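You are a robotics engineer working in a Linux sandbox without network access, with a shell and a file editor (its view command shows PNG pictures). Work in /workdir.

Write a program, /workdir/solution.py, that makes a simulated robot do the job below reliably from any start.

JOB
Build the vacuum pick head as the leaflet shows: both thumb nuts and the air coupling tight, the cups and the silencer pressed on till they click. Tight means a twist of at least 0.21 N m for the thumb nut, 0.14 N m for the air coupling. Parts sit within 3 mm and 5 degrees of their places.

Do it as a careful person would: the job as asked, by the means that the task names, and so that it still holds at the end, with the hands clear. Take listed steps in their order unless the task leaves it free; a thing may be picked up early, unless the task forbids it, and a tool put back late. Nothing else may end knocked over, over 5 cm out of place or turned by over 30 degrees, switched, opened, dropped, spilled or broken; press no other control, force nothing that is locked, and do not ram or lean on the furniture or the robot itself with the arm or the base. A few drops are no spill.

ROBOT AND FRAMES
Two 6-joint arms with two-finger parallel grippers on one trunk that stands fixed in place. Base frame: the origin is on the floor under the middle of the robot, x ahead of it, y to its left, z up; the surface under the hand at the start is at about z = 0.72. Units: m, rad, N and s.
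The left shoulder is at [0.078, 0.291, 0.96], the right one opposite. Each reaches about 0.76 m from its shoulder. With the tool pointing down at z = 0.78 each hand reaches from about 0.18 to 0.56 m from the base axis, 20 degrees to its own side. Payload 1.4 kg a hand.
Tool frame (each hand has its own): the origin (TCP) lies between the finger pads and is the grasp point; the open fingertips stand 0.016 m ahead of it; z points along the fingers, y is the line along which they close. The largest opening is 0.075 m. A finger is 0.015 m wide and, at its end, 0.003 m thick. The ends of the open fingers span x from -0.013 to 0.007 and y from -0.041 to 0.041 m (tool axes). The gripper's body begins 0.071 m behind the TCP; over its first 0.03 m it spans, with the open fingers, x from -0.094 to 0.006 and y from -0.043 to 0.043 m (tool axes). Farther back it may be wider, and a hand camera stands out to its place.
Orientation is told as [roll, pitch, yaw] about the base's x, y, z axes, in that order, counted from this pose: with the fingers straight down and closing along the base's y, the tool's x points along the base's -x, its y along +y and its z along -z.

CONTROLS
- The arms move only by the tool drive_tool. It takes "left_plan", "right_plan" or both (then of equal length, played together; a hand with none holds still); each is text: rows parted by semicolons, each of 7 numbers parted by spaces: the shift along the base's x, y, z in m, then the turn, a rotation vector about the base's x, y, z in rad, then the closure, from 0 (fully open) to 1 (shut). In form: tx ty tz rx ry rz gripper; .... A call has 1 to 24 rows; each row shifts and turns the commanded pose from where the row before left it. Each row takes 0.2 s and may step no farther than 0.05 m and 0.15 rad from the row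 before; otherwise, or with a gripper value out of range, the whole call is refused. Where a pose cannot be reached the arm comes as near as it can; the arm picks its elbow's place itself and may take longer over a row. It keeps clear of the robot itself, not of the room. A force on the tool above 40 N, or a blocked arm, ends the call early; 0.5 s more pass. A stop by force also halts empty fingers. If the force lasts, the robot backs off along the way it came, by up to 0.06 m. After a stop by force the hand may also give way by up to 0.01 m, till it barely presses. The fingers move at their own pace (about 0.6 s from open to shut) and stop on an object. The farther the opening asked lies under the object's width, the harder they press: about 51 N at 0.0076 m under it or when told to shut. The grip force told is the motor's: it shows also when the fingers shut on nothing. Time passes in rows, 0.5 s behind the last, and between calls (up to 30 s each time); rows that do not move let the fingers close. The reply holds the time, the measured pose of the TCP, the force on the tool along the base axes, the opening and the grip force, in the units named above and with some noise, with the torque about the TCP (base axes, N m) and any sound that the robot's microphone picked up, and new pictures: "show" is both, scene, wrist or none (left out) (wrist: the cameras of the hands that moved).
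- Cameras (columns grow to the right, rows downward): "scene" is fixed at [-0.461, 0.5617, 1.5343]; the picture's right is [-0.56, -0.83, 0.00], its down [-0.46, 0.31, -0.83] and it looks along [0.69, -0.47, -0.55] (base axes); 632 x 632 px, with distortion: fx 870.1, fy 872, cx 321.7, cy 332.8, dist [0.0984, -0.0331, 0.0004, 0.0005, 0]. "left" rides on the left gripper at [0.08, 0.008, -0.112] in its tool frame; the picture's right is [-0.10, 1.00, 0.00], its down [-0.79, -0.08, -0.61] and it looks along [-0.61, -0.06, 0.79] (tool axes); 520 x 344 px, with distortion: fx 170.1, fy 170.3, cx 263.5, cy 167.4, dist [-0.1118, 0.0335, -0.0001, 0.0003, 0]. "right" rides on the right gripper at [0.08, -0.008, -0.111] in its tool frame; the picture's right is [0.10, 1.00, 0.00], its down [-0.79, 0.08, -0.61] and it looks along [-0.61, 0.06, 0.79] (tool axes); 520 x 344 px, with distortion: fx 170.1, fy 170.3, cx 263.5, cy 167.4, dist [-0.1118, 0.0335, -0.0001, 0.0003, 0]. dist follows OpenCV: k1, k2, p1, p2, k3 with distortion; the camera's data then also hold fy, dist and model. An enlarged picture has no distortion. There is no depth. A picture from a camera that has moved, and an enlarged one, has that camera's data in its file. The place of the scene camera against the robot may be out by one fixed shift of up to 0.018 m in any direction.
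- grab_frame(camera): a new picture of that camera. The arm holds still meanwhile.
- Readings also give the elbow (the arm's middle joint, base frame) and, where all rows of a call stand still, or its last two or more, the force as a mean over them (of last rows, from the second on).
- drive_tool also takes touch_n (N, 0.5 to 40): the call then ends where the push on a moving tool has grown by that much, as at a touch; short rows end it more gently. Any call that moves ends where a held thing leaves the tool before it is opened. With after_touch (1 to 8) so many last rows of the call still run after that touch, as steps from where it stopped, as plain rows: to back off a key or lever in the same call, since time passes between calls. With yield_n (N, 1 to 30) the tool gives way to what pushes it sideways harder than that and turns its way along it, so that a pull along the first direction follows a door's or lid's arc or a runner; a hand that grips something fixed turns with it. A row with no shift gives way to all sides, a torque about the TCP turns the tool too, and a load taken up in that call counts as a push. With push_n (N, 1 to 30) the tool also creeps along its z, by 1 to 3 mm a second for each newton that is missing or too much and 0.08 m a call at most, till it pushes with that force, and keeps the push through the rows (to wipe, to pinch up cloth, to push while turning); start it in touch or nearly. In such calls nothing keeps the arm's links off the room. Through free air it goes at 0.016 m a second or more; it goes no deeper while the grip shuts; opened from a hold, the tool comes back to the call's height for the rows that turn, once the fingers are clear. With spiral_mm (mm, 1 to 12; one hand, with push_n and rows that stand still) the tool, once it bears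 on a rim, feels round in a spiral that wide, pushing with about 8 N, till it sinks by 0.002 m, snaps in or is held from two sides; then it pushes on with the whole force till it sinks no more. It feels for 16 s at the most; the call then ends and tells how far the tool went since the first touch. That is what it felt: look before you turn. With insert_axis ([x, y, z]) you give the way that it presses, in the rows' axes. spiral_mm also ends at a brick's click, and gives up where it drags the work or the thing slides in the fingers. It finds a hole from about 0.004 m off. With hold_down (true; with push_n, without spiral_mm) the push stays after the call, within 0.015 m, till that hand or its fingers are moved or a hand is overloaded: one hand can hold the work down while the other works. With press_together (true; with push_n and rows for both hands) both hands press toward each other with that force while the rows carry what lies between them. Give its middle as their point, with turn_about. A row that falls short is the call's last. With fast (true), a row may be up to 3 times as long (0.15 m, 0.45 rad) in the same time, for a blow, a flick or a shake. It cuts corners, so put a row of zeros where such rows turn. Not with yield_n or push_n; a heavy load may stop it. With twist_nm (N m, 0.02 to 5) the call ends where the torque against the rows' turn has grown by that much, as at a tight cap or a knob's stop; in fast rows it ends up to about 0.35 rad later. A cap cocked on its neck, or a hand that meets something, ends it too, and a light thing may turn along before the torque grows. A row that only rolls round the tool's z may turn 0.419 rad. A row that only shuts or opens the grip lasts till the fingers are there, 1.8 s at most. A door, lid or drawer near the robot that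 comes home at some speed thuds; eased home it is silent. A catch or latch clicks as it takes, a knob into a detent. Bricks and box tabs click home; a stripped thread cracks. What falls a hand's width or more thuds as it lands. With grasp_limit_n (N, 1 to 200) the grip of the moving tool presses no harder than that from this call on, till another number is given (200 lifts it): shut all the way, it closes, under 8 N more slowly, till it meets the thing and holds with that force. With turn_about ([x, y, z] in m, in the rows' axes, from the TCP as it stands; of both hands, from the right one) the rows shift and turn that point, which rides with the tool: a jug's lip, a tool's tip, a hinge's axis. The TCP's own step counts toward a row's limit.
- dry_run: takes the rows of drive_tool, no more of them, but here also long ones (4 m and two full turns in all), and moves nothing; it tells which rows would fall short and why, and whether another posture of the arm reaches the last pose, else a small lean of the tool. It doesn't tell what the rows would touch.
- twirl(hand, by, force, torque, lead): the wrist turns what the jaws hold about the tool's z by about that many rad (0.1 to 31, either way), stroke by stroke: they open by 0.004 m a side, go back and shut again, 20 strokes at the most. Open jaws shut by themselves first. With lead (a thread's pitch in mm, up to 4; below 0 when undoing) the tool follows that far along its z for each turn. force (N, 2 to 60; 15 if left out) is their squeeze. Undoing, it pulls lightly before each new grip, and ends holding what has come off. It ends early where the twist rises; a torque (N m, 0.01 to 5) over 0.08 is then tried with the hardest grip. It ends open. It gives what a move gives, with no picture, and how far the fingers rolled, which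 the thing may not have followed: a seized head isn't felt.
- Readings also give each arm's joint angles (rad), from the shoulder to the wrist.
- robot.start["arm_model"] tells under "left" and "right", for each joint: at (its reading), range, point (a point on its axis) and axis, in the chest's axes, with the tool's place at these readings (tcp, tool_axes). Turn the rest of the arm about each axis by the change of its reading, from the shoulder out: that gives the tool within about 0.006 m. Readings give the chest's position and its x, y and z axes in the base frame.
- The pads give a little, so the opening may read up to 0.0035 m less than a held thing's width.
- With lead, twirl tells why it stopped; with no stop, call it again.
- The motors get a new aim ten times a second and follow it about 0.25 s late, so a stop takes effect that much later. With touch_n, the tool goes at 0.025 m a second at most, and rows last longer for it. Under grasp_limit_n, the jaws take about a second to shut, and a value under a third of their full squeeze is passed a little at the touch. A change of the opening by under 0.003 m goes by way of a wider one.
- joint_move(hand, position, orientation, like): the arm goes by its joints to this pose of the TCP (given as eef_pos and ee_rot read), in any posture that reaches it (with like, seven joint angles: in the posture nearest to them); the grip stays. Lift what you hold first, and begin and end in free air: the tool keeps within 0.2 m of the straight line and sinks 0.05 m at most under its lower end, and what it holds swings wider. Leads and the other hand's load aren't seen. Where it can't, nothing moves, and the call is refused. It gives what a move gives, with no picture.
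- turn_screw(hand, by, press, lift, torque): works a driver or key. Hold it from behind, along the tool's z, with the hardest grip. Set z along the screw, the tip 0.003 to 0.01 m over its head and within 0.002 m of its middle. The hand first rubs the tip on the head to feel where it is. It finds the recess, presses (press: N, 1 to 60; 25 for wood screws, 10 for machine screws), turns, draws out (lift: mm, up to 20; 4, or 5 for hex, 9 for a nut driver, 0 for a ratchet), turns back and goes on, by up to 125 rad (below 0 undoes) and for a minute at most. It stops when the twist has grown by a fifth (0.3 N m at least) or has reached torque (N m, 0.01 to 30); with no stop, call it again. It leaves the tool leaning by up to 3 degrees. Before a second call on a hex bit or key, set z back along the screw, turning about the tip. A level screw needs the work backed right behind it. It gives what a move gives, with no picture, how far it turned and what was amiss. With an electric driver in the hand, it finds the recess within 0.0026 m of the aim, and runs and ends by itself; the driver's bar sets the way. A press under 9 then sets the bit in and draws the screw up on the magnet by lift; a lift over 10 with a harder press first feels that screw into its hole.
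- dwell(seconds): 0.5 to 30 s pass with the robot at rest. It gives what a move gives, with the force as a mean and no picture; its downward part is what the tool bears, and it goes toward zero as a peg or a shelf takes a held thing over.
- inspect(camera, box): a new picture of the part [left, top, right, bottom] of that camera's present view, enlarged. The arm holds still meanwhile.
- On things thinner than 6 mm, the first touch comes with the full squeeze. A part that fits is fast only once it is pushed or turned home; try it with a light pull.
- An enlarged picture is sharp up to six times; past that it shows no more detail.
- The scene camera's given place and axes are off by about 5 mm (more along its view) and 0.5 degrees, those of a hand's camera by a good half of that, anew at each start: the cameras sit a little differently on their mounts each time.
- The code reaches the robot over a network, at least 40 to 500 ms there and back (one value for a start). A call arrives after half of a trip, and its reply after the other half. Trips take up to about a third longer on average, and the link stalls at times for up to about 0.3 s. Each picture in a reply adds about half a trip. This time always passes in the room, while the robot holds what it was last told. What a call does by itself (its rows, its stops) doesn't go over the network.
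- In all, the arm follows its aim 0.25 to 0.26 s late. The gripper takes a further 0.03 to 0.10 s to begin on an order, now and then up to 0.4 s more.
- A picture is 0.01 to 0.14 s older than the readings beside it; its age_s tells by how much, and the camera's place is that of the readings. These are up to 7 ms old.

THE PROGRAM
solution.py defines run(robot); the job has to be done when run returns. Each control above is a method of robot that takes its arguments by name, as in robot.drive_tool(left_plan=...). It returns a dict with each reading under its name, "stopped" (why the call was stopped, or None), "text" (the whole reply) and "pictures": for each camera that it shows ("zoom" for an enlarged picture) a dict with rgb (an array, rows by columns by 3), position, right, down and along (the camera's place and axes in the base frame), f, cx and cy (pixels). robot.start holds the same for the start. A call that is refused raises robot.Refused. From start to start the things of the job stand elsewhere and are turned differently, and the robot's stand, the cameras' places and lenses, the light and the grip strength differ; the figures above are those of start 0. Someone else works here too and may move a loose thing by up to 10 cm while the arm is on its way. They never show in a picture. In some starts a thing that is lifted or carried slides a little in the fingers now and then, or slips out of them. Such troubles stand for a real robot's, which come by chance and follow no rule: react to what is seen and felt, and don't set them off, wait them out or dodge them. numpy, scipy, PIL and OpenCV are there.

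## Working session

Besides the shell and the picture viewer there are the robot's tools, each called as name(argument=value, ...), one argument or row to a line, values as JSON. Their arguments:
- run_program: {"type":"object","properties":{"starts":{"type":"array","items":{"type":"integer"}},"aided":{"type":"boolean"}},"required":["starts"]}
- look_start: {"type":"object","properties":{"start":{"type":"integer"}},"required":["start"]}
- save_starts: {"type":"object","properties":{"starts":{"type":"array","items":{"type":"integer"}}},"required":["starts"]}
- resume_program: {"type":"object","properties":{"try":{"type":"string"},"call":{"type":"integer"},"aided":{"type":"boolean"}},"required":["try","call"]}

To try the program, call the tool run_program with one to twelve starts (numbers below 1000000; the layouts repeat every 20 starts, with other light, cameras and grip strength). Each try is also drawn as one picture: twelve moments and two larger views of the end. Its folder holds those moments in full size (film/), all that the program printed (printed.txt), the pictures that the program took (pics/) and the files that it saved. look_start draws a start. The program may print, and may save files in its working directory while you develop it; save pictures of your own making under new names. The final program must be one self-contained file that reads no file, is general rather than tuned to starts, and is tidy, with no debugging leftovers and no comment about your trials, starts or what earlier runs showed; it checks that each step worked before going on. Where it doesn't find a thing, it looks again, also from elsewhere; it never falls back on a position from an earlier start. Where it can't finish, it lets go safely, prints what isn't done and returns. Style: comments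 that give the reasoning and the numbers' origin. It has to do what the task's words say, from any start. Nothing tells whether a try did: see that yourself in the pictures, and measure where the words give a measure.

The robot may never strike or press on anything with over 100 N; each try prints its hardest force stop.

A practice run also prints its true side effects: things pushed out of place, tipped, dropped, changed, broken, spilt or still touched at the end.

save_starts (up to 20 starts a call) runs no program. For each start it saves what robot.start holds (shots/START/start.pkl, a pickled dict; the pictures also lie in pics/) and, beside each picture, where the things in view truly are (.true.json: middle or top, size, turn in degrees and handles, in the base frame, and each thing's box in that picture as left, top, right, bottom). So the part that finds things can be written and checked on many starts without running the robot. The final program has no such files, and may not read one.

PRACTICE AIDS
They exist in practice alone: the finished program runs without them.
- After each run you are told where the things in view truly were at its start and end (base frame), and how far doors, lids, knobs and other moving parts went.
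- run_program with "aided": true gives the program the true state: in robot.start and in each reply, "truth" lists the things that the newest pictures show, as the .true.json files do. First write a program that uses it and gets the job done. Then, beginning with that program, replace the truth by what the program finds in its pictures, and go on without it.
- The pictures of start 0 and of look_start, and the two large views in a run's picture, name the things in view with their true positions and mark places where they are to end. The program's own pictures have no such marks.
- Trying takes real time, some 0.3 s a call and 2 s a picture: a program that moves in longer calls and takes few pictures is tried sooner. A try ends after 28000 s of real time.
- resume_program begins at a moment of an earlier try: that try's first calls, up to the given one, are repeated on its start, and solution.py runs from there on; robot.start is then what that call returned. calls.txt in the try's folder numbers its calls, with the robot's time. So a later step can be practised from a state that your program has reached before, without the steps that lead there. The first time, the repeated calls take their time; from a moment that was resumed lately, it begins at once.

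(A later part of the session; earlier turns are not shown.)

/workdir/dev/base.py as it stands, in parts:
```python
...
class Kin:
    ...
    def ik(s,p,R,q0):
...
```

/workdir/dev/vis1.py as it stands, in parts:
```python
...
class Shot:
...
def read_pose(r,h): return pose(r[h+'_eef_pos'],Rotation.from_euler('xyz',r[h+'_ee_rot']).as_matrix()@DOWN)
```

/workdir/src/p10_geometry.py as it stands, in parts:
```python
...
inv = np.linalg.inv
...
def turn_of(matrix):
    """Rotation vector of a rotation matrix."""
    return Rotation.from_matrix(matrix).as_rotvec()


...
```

View /workdir/start0/pics/000_scene.png

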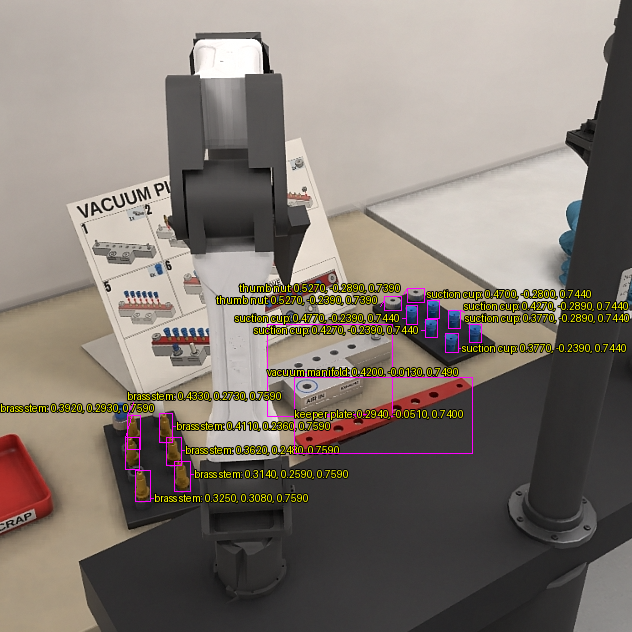

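View /workdir/view/parts.png

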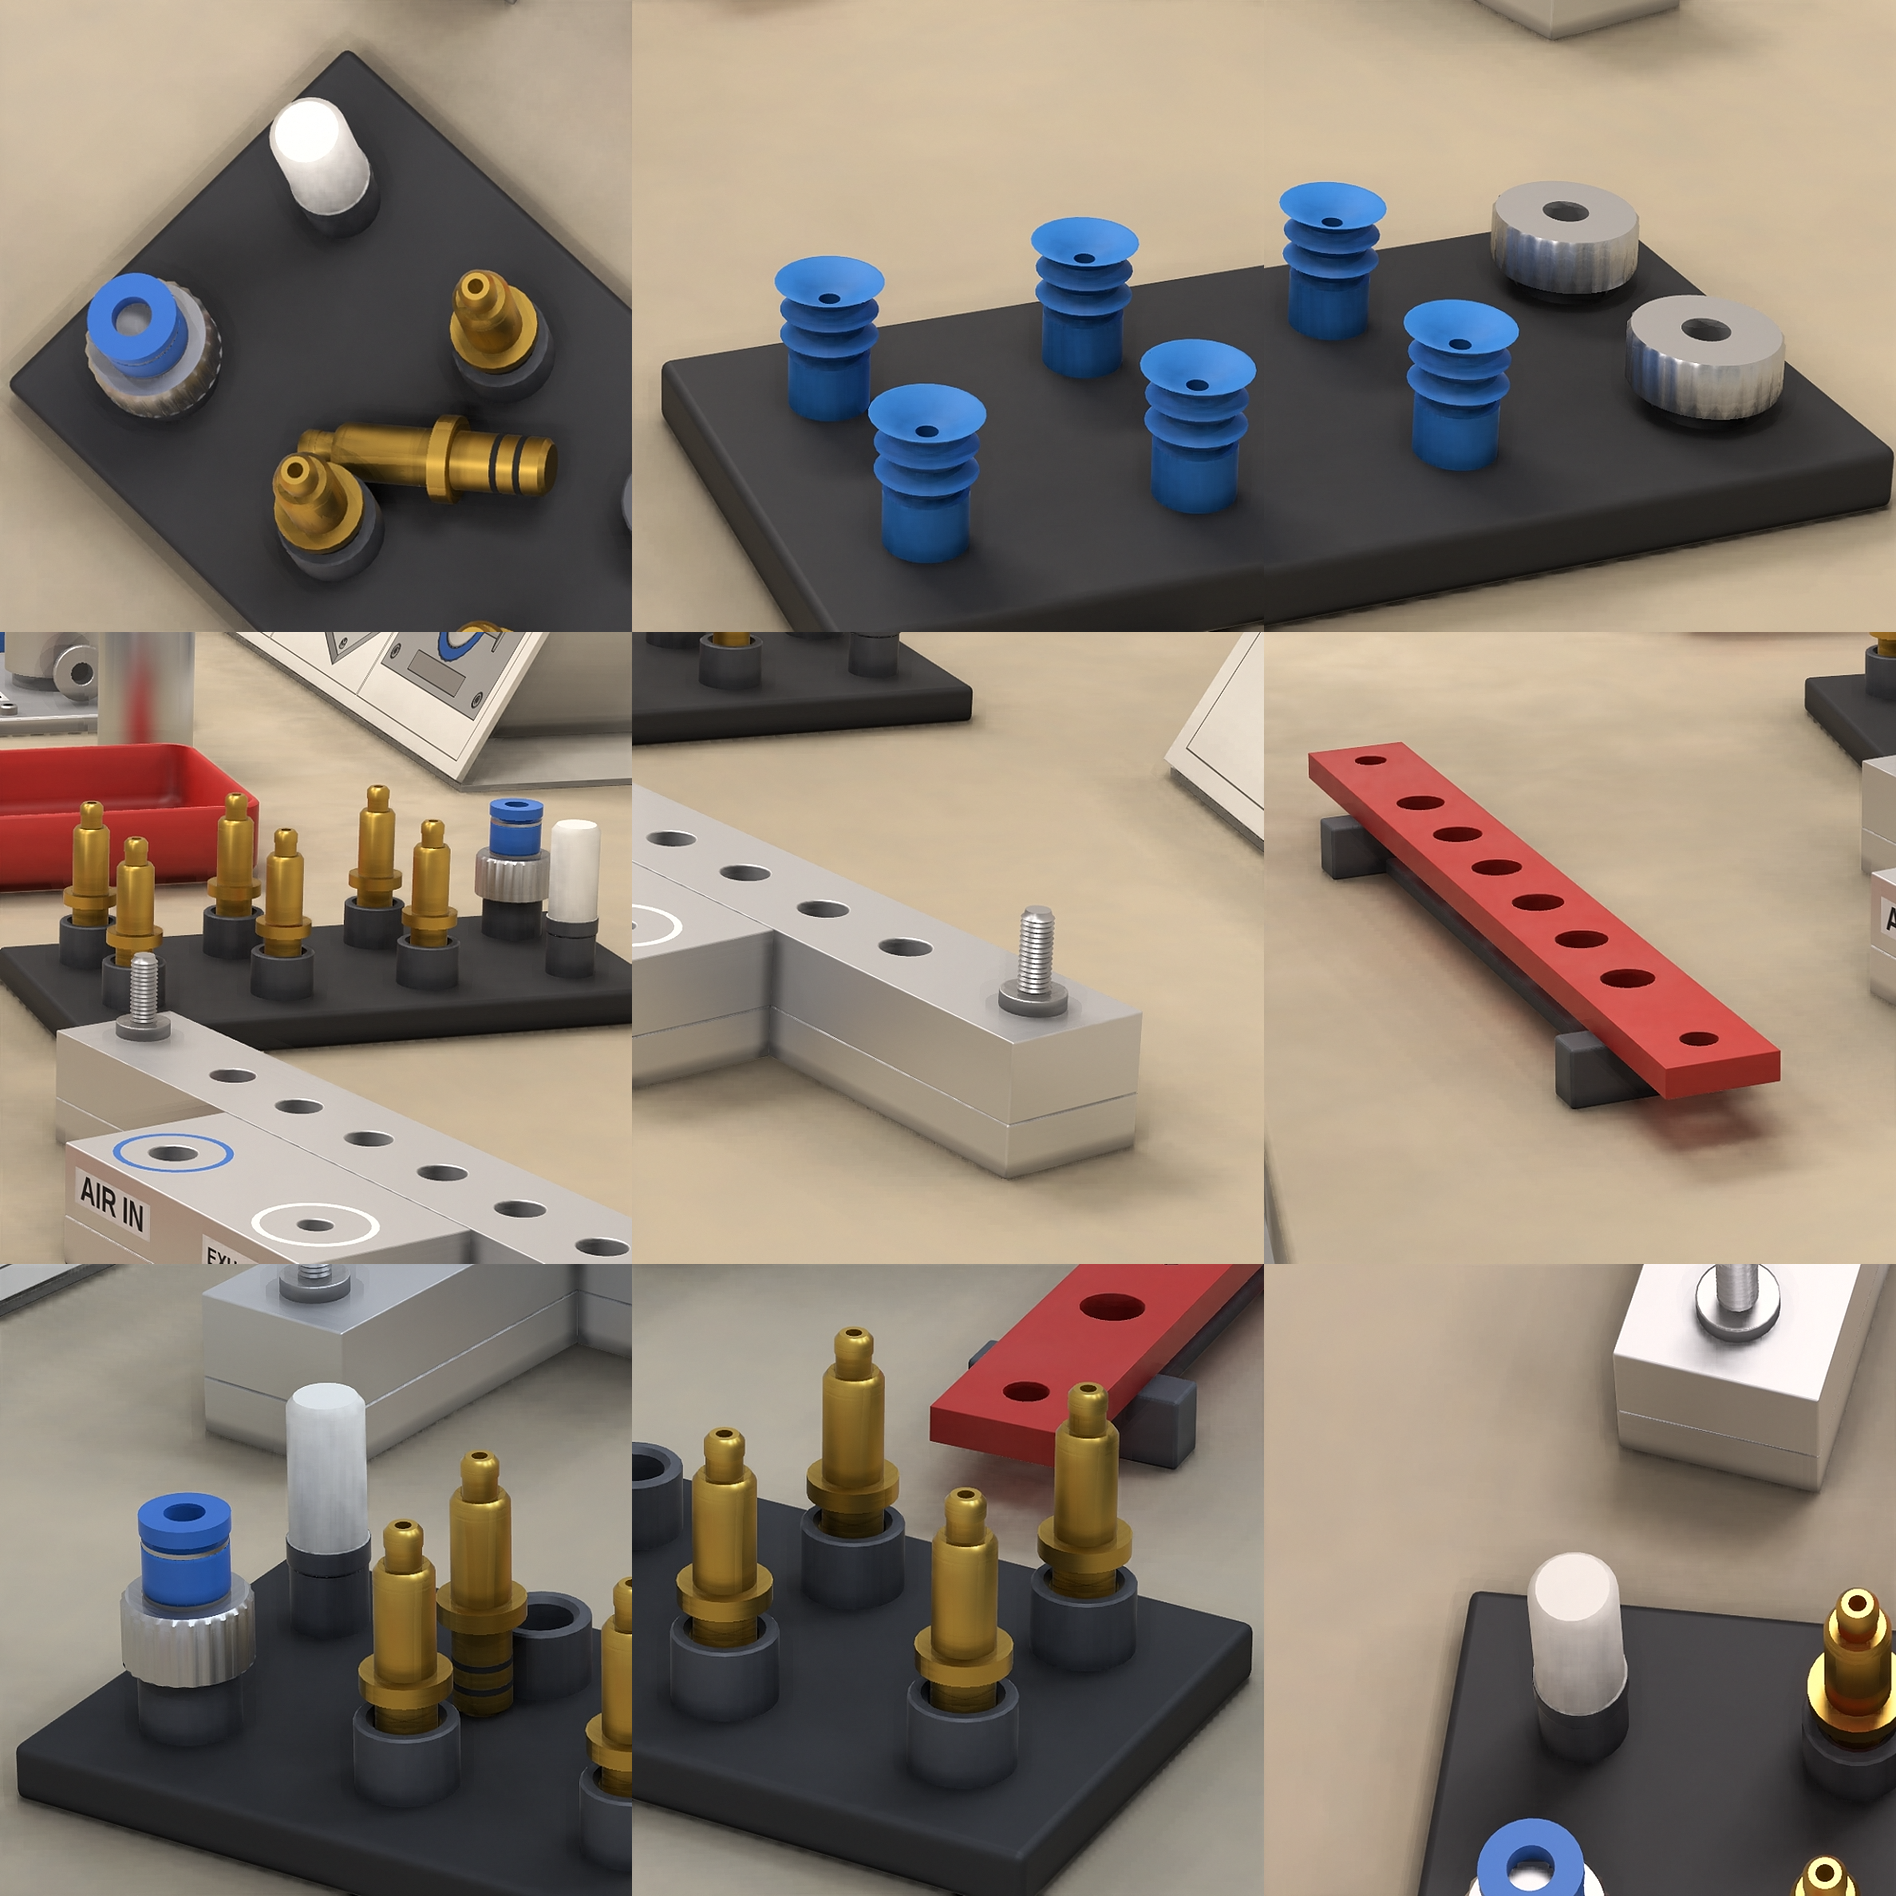

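```bash
cd /workdir && cat > /tmp/m.py <<'E'
import pickle,cv2,numpy as np
L=pickle.load(open('runs/006_start2/log.pkl','rb'))
P=[r['pictures']['zoom']['rgb'] for n,k,r in L[1:] if n=='inspect']
S=pickle.load(open('shots/2/start.pkl','rb'))
ims=[S['pictures']['left']['rgb'],S['pictures']['right']['rgb'],P[1],P[7],P[9],P[40]]
ims=[cv2.resize(i,(520,347)) for i in ims]
cv2.imwrite('view/o.png',np.vstack([np.hstack(ims[:3]),np.hstack(ims[3:])])[...,::-1])
print({k:(v if k!='rgb' else v.shape) for k,v in S['pictures']['left'].items()})
print(S.keys()); print(S['arm_model']['left'])
print([ (n,k,r['text']) for n,k,r in L[1:4]])
E
python3 /tmp/m.py; cat shots/0/pics/000_scene.true.json | head -c 1200
```

```text
{'position': array([0.2251, 0.1454, 1.1189]), 'right': array([0.1005, 0.995 , 0.0023]), 'down': array([ 0.7817, -0.0804,  0.6185]), 'along': array([ 0.6155, -0.0603, -0.7858]), 'f': 170.1, 'cx': 263.5, 'cy': 167.4, 'fy': 170.3, 'dist': array([-1.118e-01,  3.350e-02, -1.000e-04,  3.000e-04,  0.000e+00]), 'model': 'radial', 'age_s': 0.118, 'rgb': (344, 520, 3)}
dict_keys(['stopped', 'text', 'clock', 'left_eef_pos', 'left_ee_rot', 'left_force', 'left_moment', 'left_gripper_width', 'left_gripper_force', 'left_joint angles', 'left_elbow', 'right_eef_pos', 'right_ee_rot', 'right_force', 'right_moment', 'right_gripper_width', 'right_gripper_force', 'right_joint angles', 'right_elbow', 'chest position', 'chest axes', 'pictures', 'arm_model'])
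{'at': [0.51417, 0.2323, 0.0, 1.45159, 1.45281, 1.57568, 0.5126], 'range': [[-2.58309, 3.01942], [-1.53589, 2.05949], [0.0, 0.0], [0.03491, 3.05433], [-1.53589, 1.53589], [0.03491, 3.10669], [-2.05949, 2.05949]], 'point': [[0.06, 0.3, -0.0409], [0.0774, 0.2901, 0.0], [0.0774, 0.2901, 0.0], [0.1303, 0.2603, 0.2569], [0.3482, 0.1372, 0.2889], [0.3829, 0.1176, 0.2151], [0.3487, 0.1371, 0.1796]], 'axis': [[0.0, 0.0, -1.0], [0.4919, 0.8707, 0.0], [0.0, 0.0, 0.0], [0.4919, 0.8707, 0.0], [0.4919, 0.8707, 0.0], [0.8707, -0.4919, 0.0049], [-0.0066, -0.0018, 1.0]], 'slides': [False, False, False, False, False, False, False], 'tcp': [0.3056, 0.1374, 0.0483], 'tool_axes': [[-1.0, 0.0017, -0.0066], [0.0017, 1.0, 0.0018], [0.0066, 0.0018, -1.0]]}
[('drive_tool', {'right_plan': '-0.006975 -0.035725 -0.004100 -0.001125 0.000500 -0.000002 0.000000;-0.006975 -0.035725 -0.004100 -0.001125 0.000500 -0.000002 0.000000;-0.006975 -0.035725 -0.004100 -0.001125 0.000500 -0.000002 0.000000;-0.006975 -0.035725 -0.004100 -0.001125 0.000500 -0.000002 0.000000;-0.006975 -0.035725 -0.004100 -0.001125 0.000500 -0.000002 0.000000;-0.006975 -0.035725 -0.004100 -0.001125 0.000500 -0.000002 0.000000;-0.006975 -0.035725 -0.004100 -0.001125 0.000500 -0.000002 0.000000;-0.006975 -0.035725 -0.004100 -0.001125 0.000500 -0.000002 0.000000'}, "clock: 2.2\nleft_eef_pos: [0.3057, 0.1374, 1.0084]\nleft_ee_rot: [0.002, -0.007, -0.002]\nleft_force: [0.4, 0.9, -0.7]\nleft_moment: [-0.01, 0.01, 0.02]\nleft_gripper_width: 0.0749\nleft_gripper_force: 0.1\nleft_joint angles: [0.515, 0.232, 0.0, 1.452, 1.452, 1.576, 0.513]\nleft_elbow: [0.1298, 0.2595, 1.215]\nright_eef_pos: [0.2477, -0.4211, 0.9718]\nright_ee_rot: [-0.007, 0.011, -0.002]\nright_force: [-2.4, 2.4, -2.8]\nright_moment: [-0.09, -0.04, -0.06]\nright_gripper_width: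 0.0751\nright_gripper_force: 0.1\nright_joint angles: [-0.475, -0.035, 0.0, 1.894, 1.288, 1.581, -0.473]\nright_elbow: [0.0711, -0.3027, 1.2253]\nright joints allow a turn about the tool's z of: [2.793, -1.571]\nchest position: [-0.0001, 0.0001, 0.96]\nchest axes: [[1.0, 0.0, 0.0], [0.0, 1.0, 0.0], [0.0, 0.0, 1.0]]"), ('drive_tool', {'left_plan': '-0.006963 0.035325 -0.004800 -0.000249 0.000875 0.000249 0.000000;-0.006963 0.035325 -0.004800 -0.000249 0.000875 0.000249 0.000000;-0.006963 0.035325 -0.004800 -0.000249 0.000875 0.000249 0.000000;-0.006963 0.035325 -0.004800 -0.000249 0.000875 0.000249 0.000000;-0.006963 0.035325 -0.004800 -0.000249 0.000875 0.000249 0.000000;-0.006963 0.035325 -0.004800 -0.000249 0.000875 0.000249 0.000000;-0.006963 0.035325 -0.004800 -0.000249 0.000875 0.000249 0.000000;-0.006963 0.035325 -0.004800 -0.000249 0.000875 0.000249 0.000000'}, "clock: 4.4\nleft_eef_pos: [0.2469, 0.421, 0.9713]\nleft_ee_rot: [0.012, 0.009, 0.004]\nleft_force: [-2.2, -2.7, -2.1]\nleft_moment: [0.08, 0.04, 0.06]\nleft_gripper_width: 0.0749\nleft_gripper_force: 0.0\nleft_joint angles: [-0.473, -0.04, 0.0, 1.902, 1.283, 1.585, -0.469]\nleft_elbow: [0.0692, 0.305, 1.2222]\nright_eef_pos: [0.2482, -0.4208, 0.9717]\nright_ee_rot: [-0.007, 0.009, -0.002]\nright_force: [-1.1, 0.8, 0.0]\nright_moment: [-0.06, 0.06, 0.0]\nright_gripper_width: 0.0751\nright_gripper_force: 0.0\nright_joint angles: [-0.473, -0.035, 0.0, 1.894, 1.286, 1.581, -0.471]\nright_elbow: [0.0711, -0.3027, 1.2253]\nleft joints allow a turn about the tool's z of: [1.571, -2.793]\nchest position: [-0.0001, 0.0001, 0.96]\nchest axes: [[1.0, 0.0, 0.0], [0.0, 1.0, 0.0], [0.0, 0.0, 1.0]]"), ('drive_tool', {'right_plan': '0.011429 0.034286 -0.005714 0.000000 0.000000 0.000000 0.000000;0.011429 0.034286 -0.005714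 0.000000 0.000000 0.000000 0.000000;0.011429 0.034286 -0.005714 0.000000 0.000000 0.000000 0.000000;0.011429 0.034286 -0.005714 0.000000 0.000000 0.000000 0.000000;0.011429 0.034286 -0.005714 0.000000 0.000000 0.000000 0.000000;0.011429 0.034286 -0.005714 0.000000 0.000000 0.000000 0.000000;0.011429 0.034286 -0.005714 0.000000 0.000000 0.000000 0.000000;0 0 0 0 0 0 0.0000;0 0 0 0 0 0 0.0000;0 0 0 0 0 0 0.0000;0 0 0 0 0 0 0.0000'}, "clock: 7.2\nleft_eef_pos: [0.247, 0.4208, 0.9713]\nleft_ee_rot: [0.012, 0.009, 0.004]\nleft_force: [-1.1, -0.4, -0.4]\nleft_mean force: [-1.13, -0.47, -0.4]\nleft_moment: [0.06, 0.06, 0.02]\nleft_gripper_width: 0.0749\nleft_gripper_force: 0.0\nleft_joint angles: [-0.473, -0.04, 0.0, 1.901, 1.283, 1.585, -0.469]\nleft_elbow: [0.0692, 0.305, 1.2222]\nright_eef_pos: [0.3268, -0.1817, 0.9294]\nright_ee_rot: [0.003, 0.007, 0.0]\nright_force: [-1.5, -0.1, -0.9]\nright_mean force: [-2.89, -1.47, -0.86]\nright_moment: [-0.01, -0.01, 0.02]\nright_gripper_width: 0.0751\nright_gripper_force: 0.0\nright_joint angles: [0.361, 0.253, 0.0, 1.744, 1.152, 1.566, 0.36]\nright_elbow: [0.1399, -0.27, 1.2153]\nright joints allow a turn about the tool's z of: [1.745, -2.443]\nchest position: [-0.0001, 0.0001, 0.96]\nchest axes: [[1.0, 0.0, 0.0], [0.0, 1.0, 0.0], [0.0, 0.0, 1.0]]")]
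{"time_s": 0.0, "things": [{"name": "vacuum manifold", "centre": [0.42, -0.013, 0.749], "size": [0.284, 0.092, 0.058], "yaw": -92.0, "tilt": 0, "foot_top_z": [0.72, 0.778], "box": [267, 324, 392, 416]}, {"name": "brass stem", "centre": [0.325, 0.308, 0.759], "size": [0.018, 0.018, 0.054], "yaw": -103.0, "tilt": 0, "foot_top_z": [0.732, 0.786], "box": [135, 470, 150, 501]}, {"name": "brass stem", "centre": [0.314, 0.259, 0.759], "size": [0.018, 0.018, 0.054], "yaw": -103.0, "tilt": 0, "foot_top_z": [0.732, 0.786], "box": [174, 461, 190, 491]}, {"name": "brass stem", "centre": [0.392, 0.293, 0.759], "size": [0.018, 0.018, 0.054], "yaw": 161.0, "tilt": 0, "foot_top_z": [0.732, 0.786], "box": [125, 437, 139, 469]}, {"name": "brass stem", "centre": [0.362, 0.248, 0.759], "size": [0.018, 0.018, 0.054], "yaw": -103.0, "tilt": 0, "foot_top_z": [0.732, 0.786], "box": [166, 437, 181, 465]}, {"name": "brass stem", "centre": [0.433, 0.273, 0.759], "size": [0.018, 0.018, 0.054], "yaw": 150.0, "tilt": 0, "foot_top_z": [0.732, 0.786], "box": [127, 415, 140, 449]}, {"name": "brass stem", "centre": [0.411, 0.236, 0.759], "size": [0.018, 0.018, 0.054], "yaw": -103.0, "tilt": 0, "foot_top_z": [0.732,
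```

View /workdir/view/o.png

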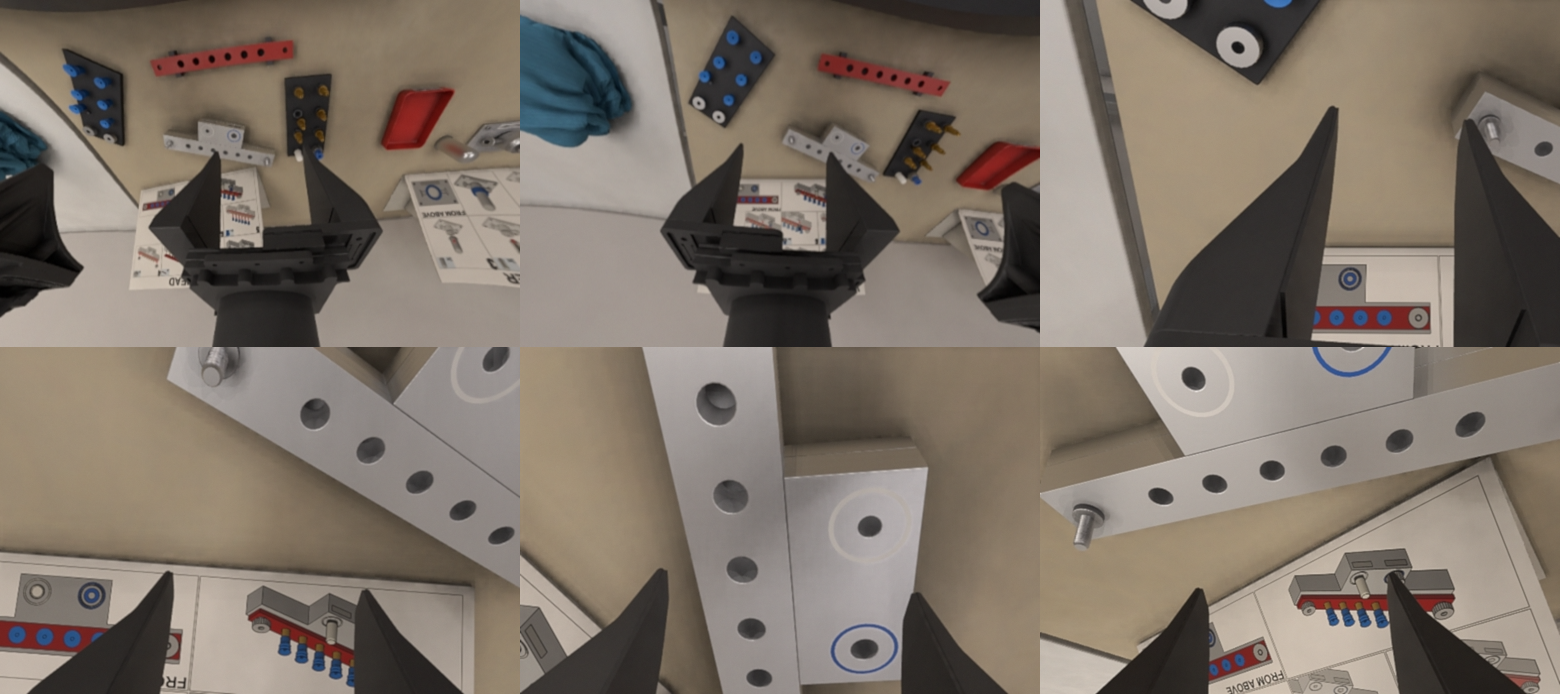

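```bash
cd /workdir && cat > /tmp/m.py <<'E'
import sys; sys.path.insert(0,'dev')
from vis1 import *
from base import Kin,J
np.set_printoptions(suppress=True,precision=4,linewidth=170)
for i in range(20):
    S=pickle.load(open(f'shots/{i}/start.pkl','rb'))
    if i<4: print(S['chest position'],S['chest axes'],S['left_eef_pos'],S['right_eef_pos'],S['pictures']['left']['f'],S['pictures']['left']['cx'],S['pictures']['left']['dist'])
print(np.ptp([pickle.load(open(f'shots/{i}/start.pkl','rb'))['chest position'] for i in range(20)],axis=0))
L=pickle.load(open('runs/006_start2/log.pkl','rb'))
last=None;seen=set()
for n,k,r in L[1:]:
    if n!='inspect': last=r
    elif (k['camera'],tuple(k['box'])) not in seen:
        seen.add((k['camera'],tuple(k['box'])))
        p=r['pictures']['zoom'];c=Shot(p,[1,1,1]).cam;e=inv(read_pose(last,k['camera']))@c
        print(k,e[:3,3],turn_of(e[:3,:3]),p['f'],p['cx'],p['cy'],p['rgb'].shape,p.get('age_s'))
# friction: lag against direction of the last step
for st in (2,13):
  L=pickle.load(open(f'runs/006_start{st}/log.pkl','rb'))
  for h in ('left','right'):
    K=Kin(L[0][2],h);D=[];qp=None;prev=None
    for n,k,r in L[1:]:
        if n=='inspect':continue
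        H=read_pose(r,h);q=K.ik(H[:3,3],H[:3,:3],np.array(r[h+'_joint angles'])[J])[0];qc=K.ik(*r['cmd'][h],q)[0]
        if n=='drive_tool' and h+'_plan' in k and qp is not None: D.append(np.r_[q-qp,qc-q])
        qp=q
    D=np.array(D)*1e3
    for nm,lo,hi in(('big',40,1e9),('small',1.5,20)):
        print(st,h,nm,' | '.join('%+.1f~%.1f %+.1f~%.1f'%tuple(f(D[(s*D[:,j]>lo)&(s*D[:,j]<hi),6+j]) for s in(1,-1) for f in(np.mean,np.std)) for j in range(6)))
E
python3 /tmp/m.py 2>&1 | grep -v Warn | grep -v ret
```

```text
[-0.0, 0.0001, 0.96] [[1.0, 0.0, 0.0], [0.0, 1.0, 0.0], [0.0, 0.0, 1.0]] [0.2979, 0.1498, 1.0148] [0.2624, -0.4623, 0.9884] 170.1 263.5 [-0.1118  0.0335 -0.0001  0.0003  0.    ]
[-0.0001, -0.0001, 0.9602] [[1.0, 0.0, 0.0], [0.0, 1.0, 0.0], [0.0, 0.0, 1.0]] [0.3259, 0.0695, 0.9527] [0.2451, -0.4849, 0.9996] 170.1 263.5 [-0.1118  0.0335 -0.0001  0.0003  0.    ]
[-0.0001, 0.0001, 0.96] [[1.0, 0.0, 0.0], [0.0, 1.0, 0.0], [0.0, 0.0, 1.0]] [0.3057, 0.1374, 1.0084] [0.3058, -0.1342, 1.0028] 170.1 263.5 [-0.1118  0.0335 -0.0001  0.0003  0.    ]
[0.0002, 0.0, 0.96] [[1.0, 0.0, 0.0], [0.0, 1.0, 0.0], [0.0, 0.0, 1.0]] [0.3433, 0.2006, 0.9462] [0.3241, -0.0794, 0.9469] 170.1 263.5 [-0.1118  0.0335 -0.0001  0.0003  0.    ]
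[0.0003 0.0003 0.0004]
{'camera': 'right', 'box': [147, 110, 321, 225]} [ 0.0802 -0.0079 -0.1119] [-0.5348 -0.4857  1.4156] 482.9 352.0 172.8 (347, 520, 3) 0.124
{'camera': 'right', 'box': [153, 50, 373, 196]} [ 0.0801 -0.008  -0.1117] [-0.5345 -0.486   1.4162] 369.7 261.4 279.2 (347, 520, 3) 0.127
{'camera': 'right', 'box': [176, 70, 350, 185]} [ 0.0801 -0.0086 -0.1119] [-0.5322 -0.484   1.4156] 478.2 261.6 293.2 (347, 520, 3) 0.104
{'camera': 'left', 'box': [206, 110, 380, 225]} [ 0.0795  0.008  -0.111 ] [-0.4961 -0.5493  1.6023] 483.6 167.9 172.8 (347, 520, 3) 0.119
{'camera': 'left', 'box': [153, 50, 373, 196]} [ 0.0796  0.0082 -0.1106] [-0.4959 -0.5502  1.6028] 369.7 261.4 279.2 (347, 520, 3) 0.095
{'camera': 'left', 'box': [176, 70, 350, 185]} [ 0.0803  0.0083 -0.111 ] [-0.4982 -0.5485  1.6024] 478.2 261.6 293.2 (347, 520, 3) 0.096
2 left big +0.8~1.8 -2.2~3.0 | +12.1~5.1 -1.7~5.8 | -7.1~4.6 -17.9~9.7 | +13.7~6.8 +4.5~7.5 | +2.3~2.5 -4.1~3.0 | +3.9~1.9 -2.1~2.9
2 left small +0.5~1.9 -2.7~2.6 | +11.0~4.5 -5.8~3.7 | -7.9~6.3 -17.0~8.3 | +15.4~7.1 -1.4~3.2 | -5.4~6.0 +1.2~3.0 | +2.1~4.1 +0.2~2.9
2 right big +1.6~1.2 -2.4~2.2 | +8.5~4.4 -1.9~4.5 | -9.8~9.0 -13.3~10.8 | +7.8~6.3 +3.7~8.6 | +0.4~2.9 -4.7~2.2 | +3.8~1.8 -1.8~2.0
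2 right small +0.2~0.7 -1.8~3.2 | +9.3~3.2 +1.2~5.9 | -8.8~8.2 -7.7~5.4 | +11.2~8.4 +3.5~5.4 | -0.8~4.2 +1.5~3.5 | +1.5~0.8 -0.5~3.2
13 left big +2.4~2.8 -3.6~2.4 | +10.0~5.7 -3.6~5.9 | -1.5~4.1 -12.0~8.1 | +6.7~5.9 +0.5~4.7 | +3.4~3.2 -4.2~3.0 | +4.2~3.1 -3.1~3.3
13 left small +0.9~1.3 -2.5~2.2 | +9.1~4.7 -8.4~3.3 | +2.0~3.0 -12.0~8.3 | +6.1~4.9 +1.6~2.5 | +1.1~4.1 -0.9~4.6 | +4.1~3.4 -2.9~3.7
13 right big -0.2~2.9 -2.0~0.9 | +7.2~4.5 -2.4~5.5 | -4.6~6.7 -6.3~8.9 | +5.8~5.7 -3.5~4.2 | +2.6~3.3 -4.3~2.2 | +2.7~2.6 -3.0~3.0
13 right small -0.7~2.4 -2.4~2.5 | +9.3~4.3 -3.2~4.4 | -2.9~4.1 -6.6~6.9 | +4.5~4.0 -2.3~4.7 | -0.3~3.7 -2.7~4.8 | +1.2~2.8 -1.7~4.4
```

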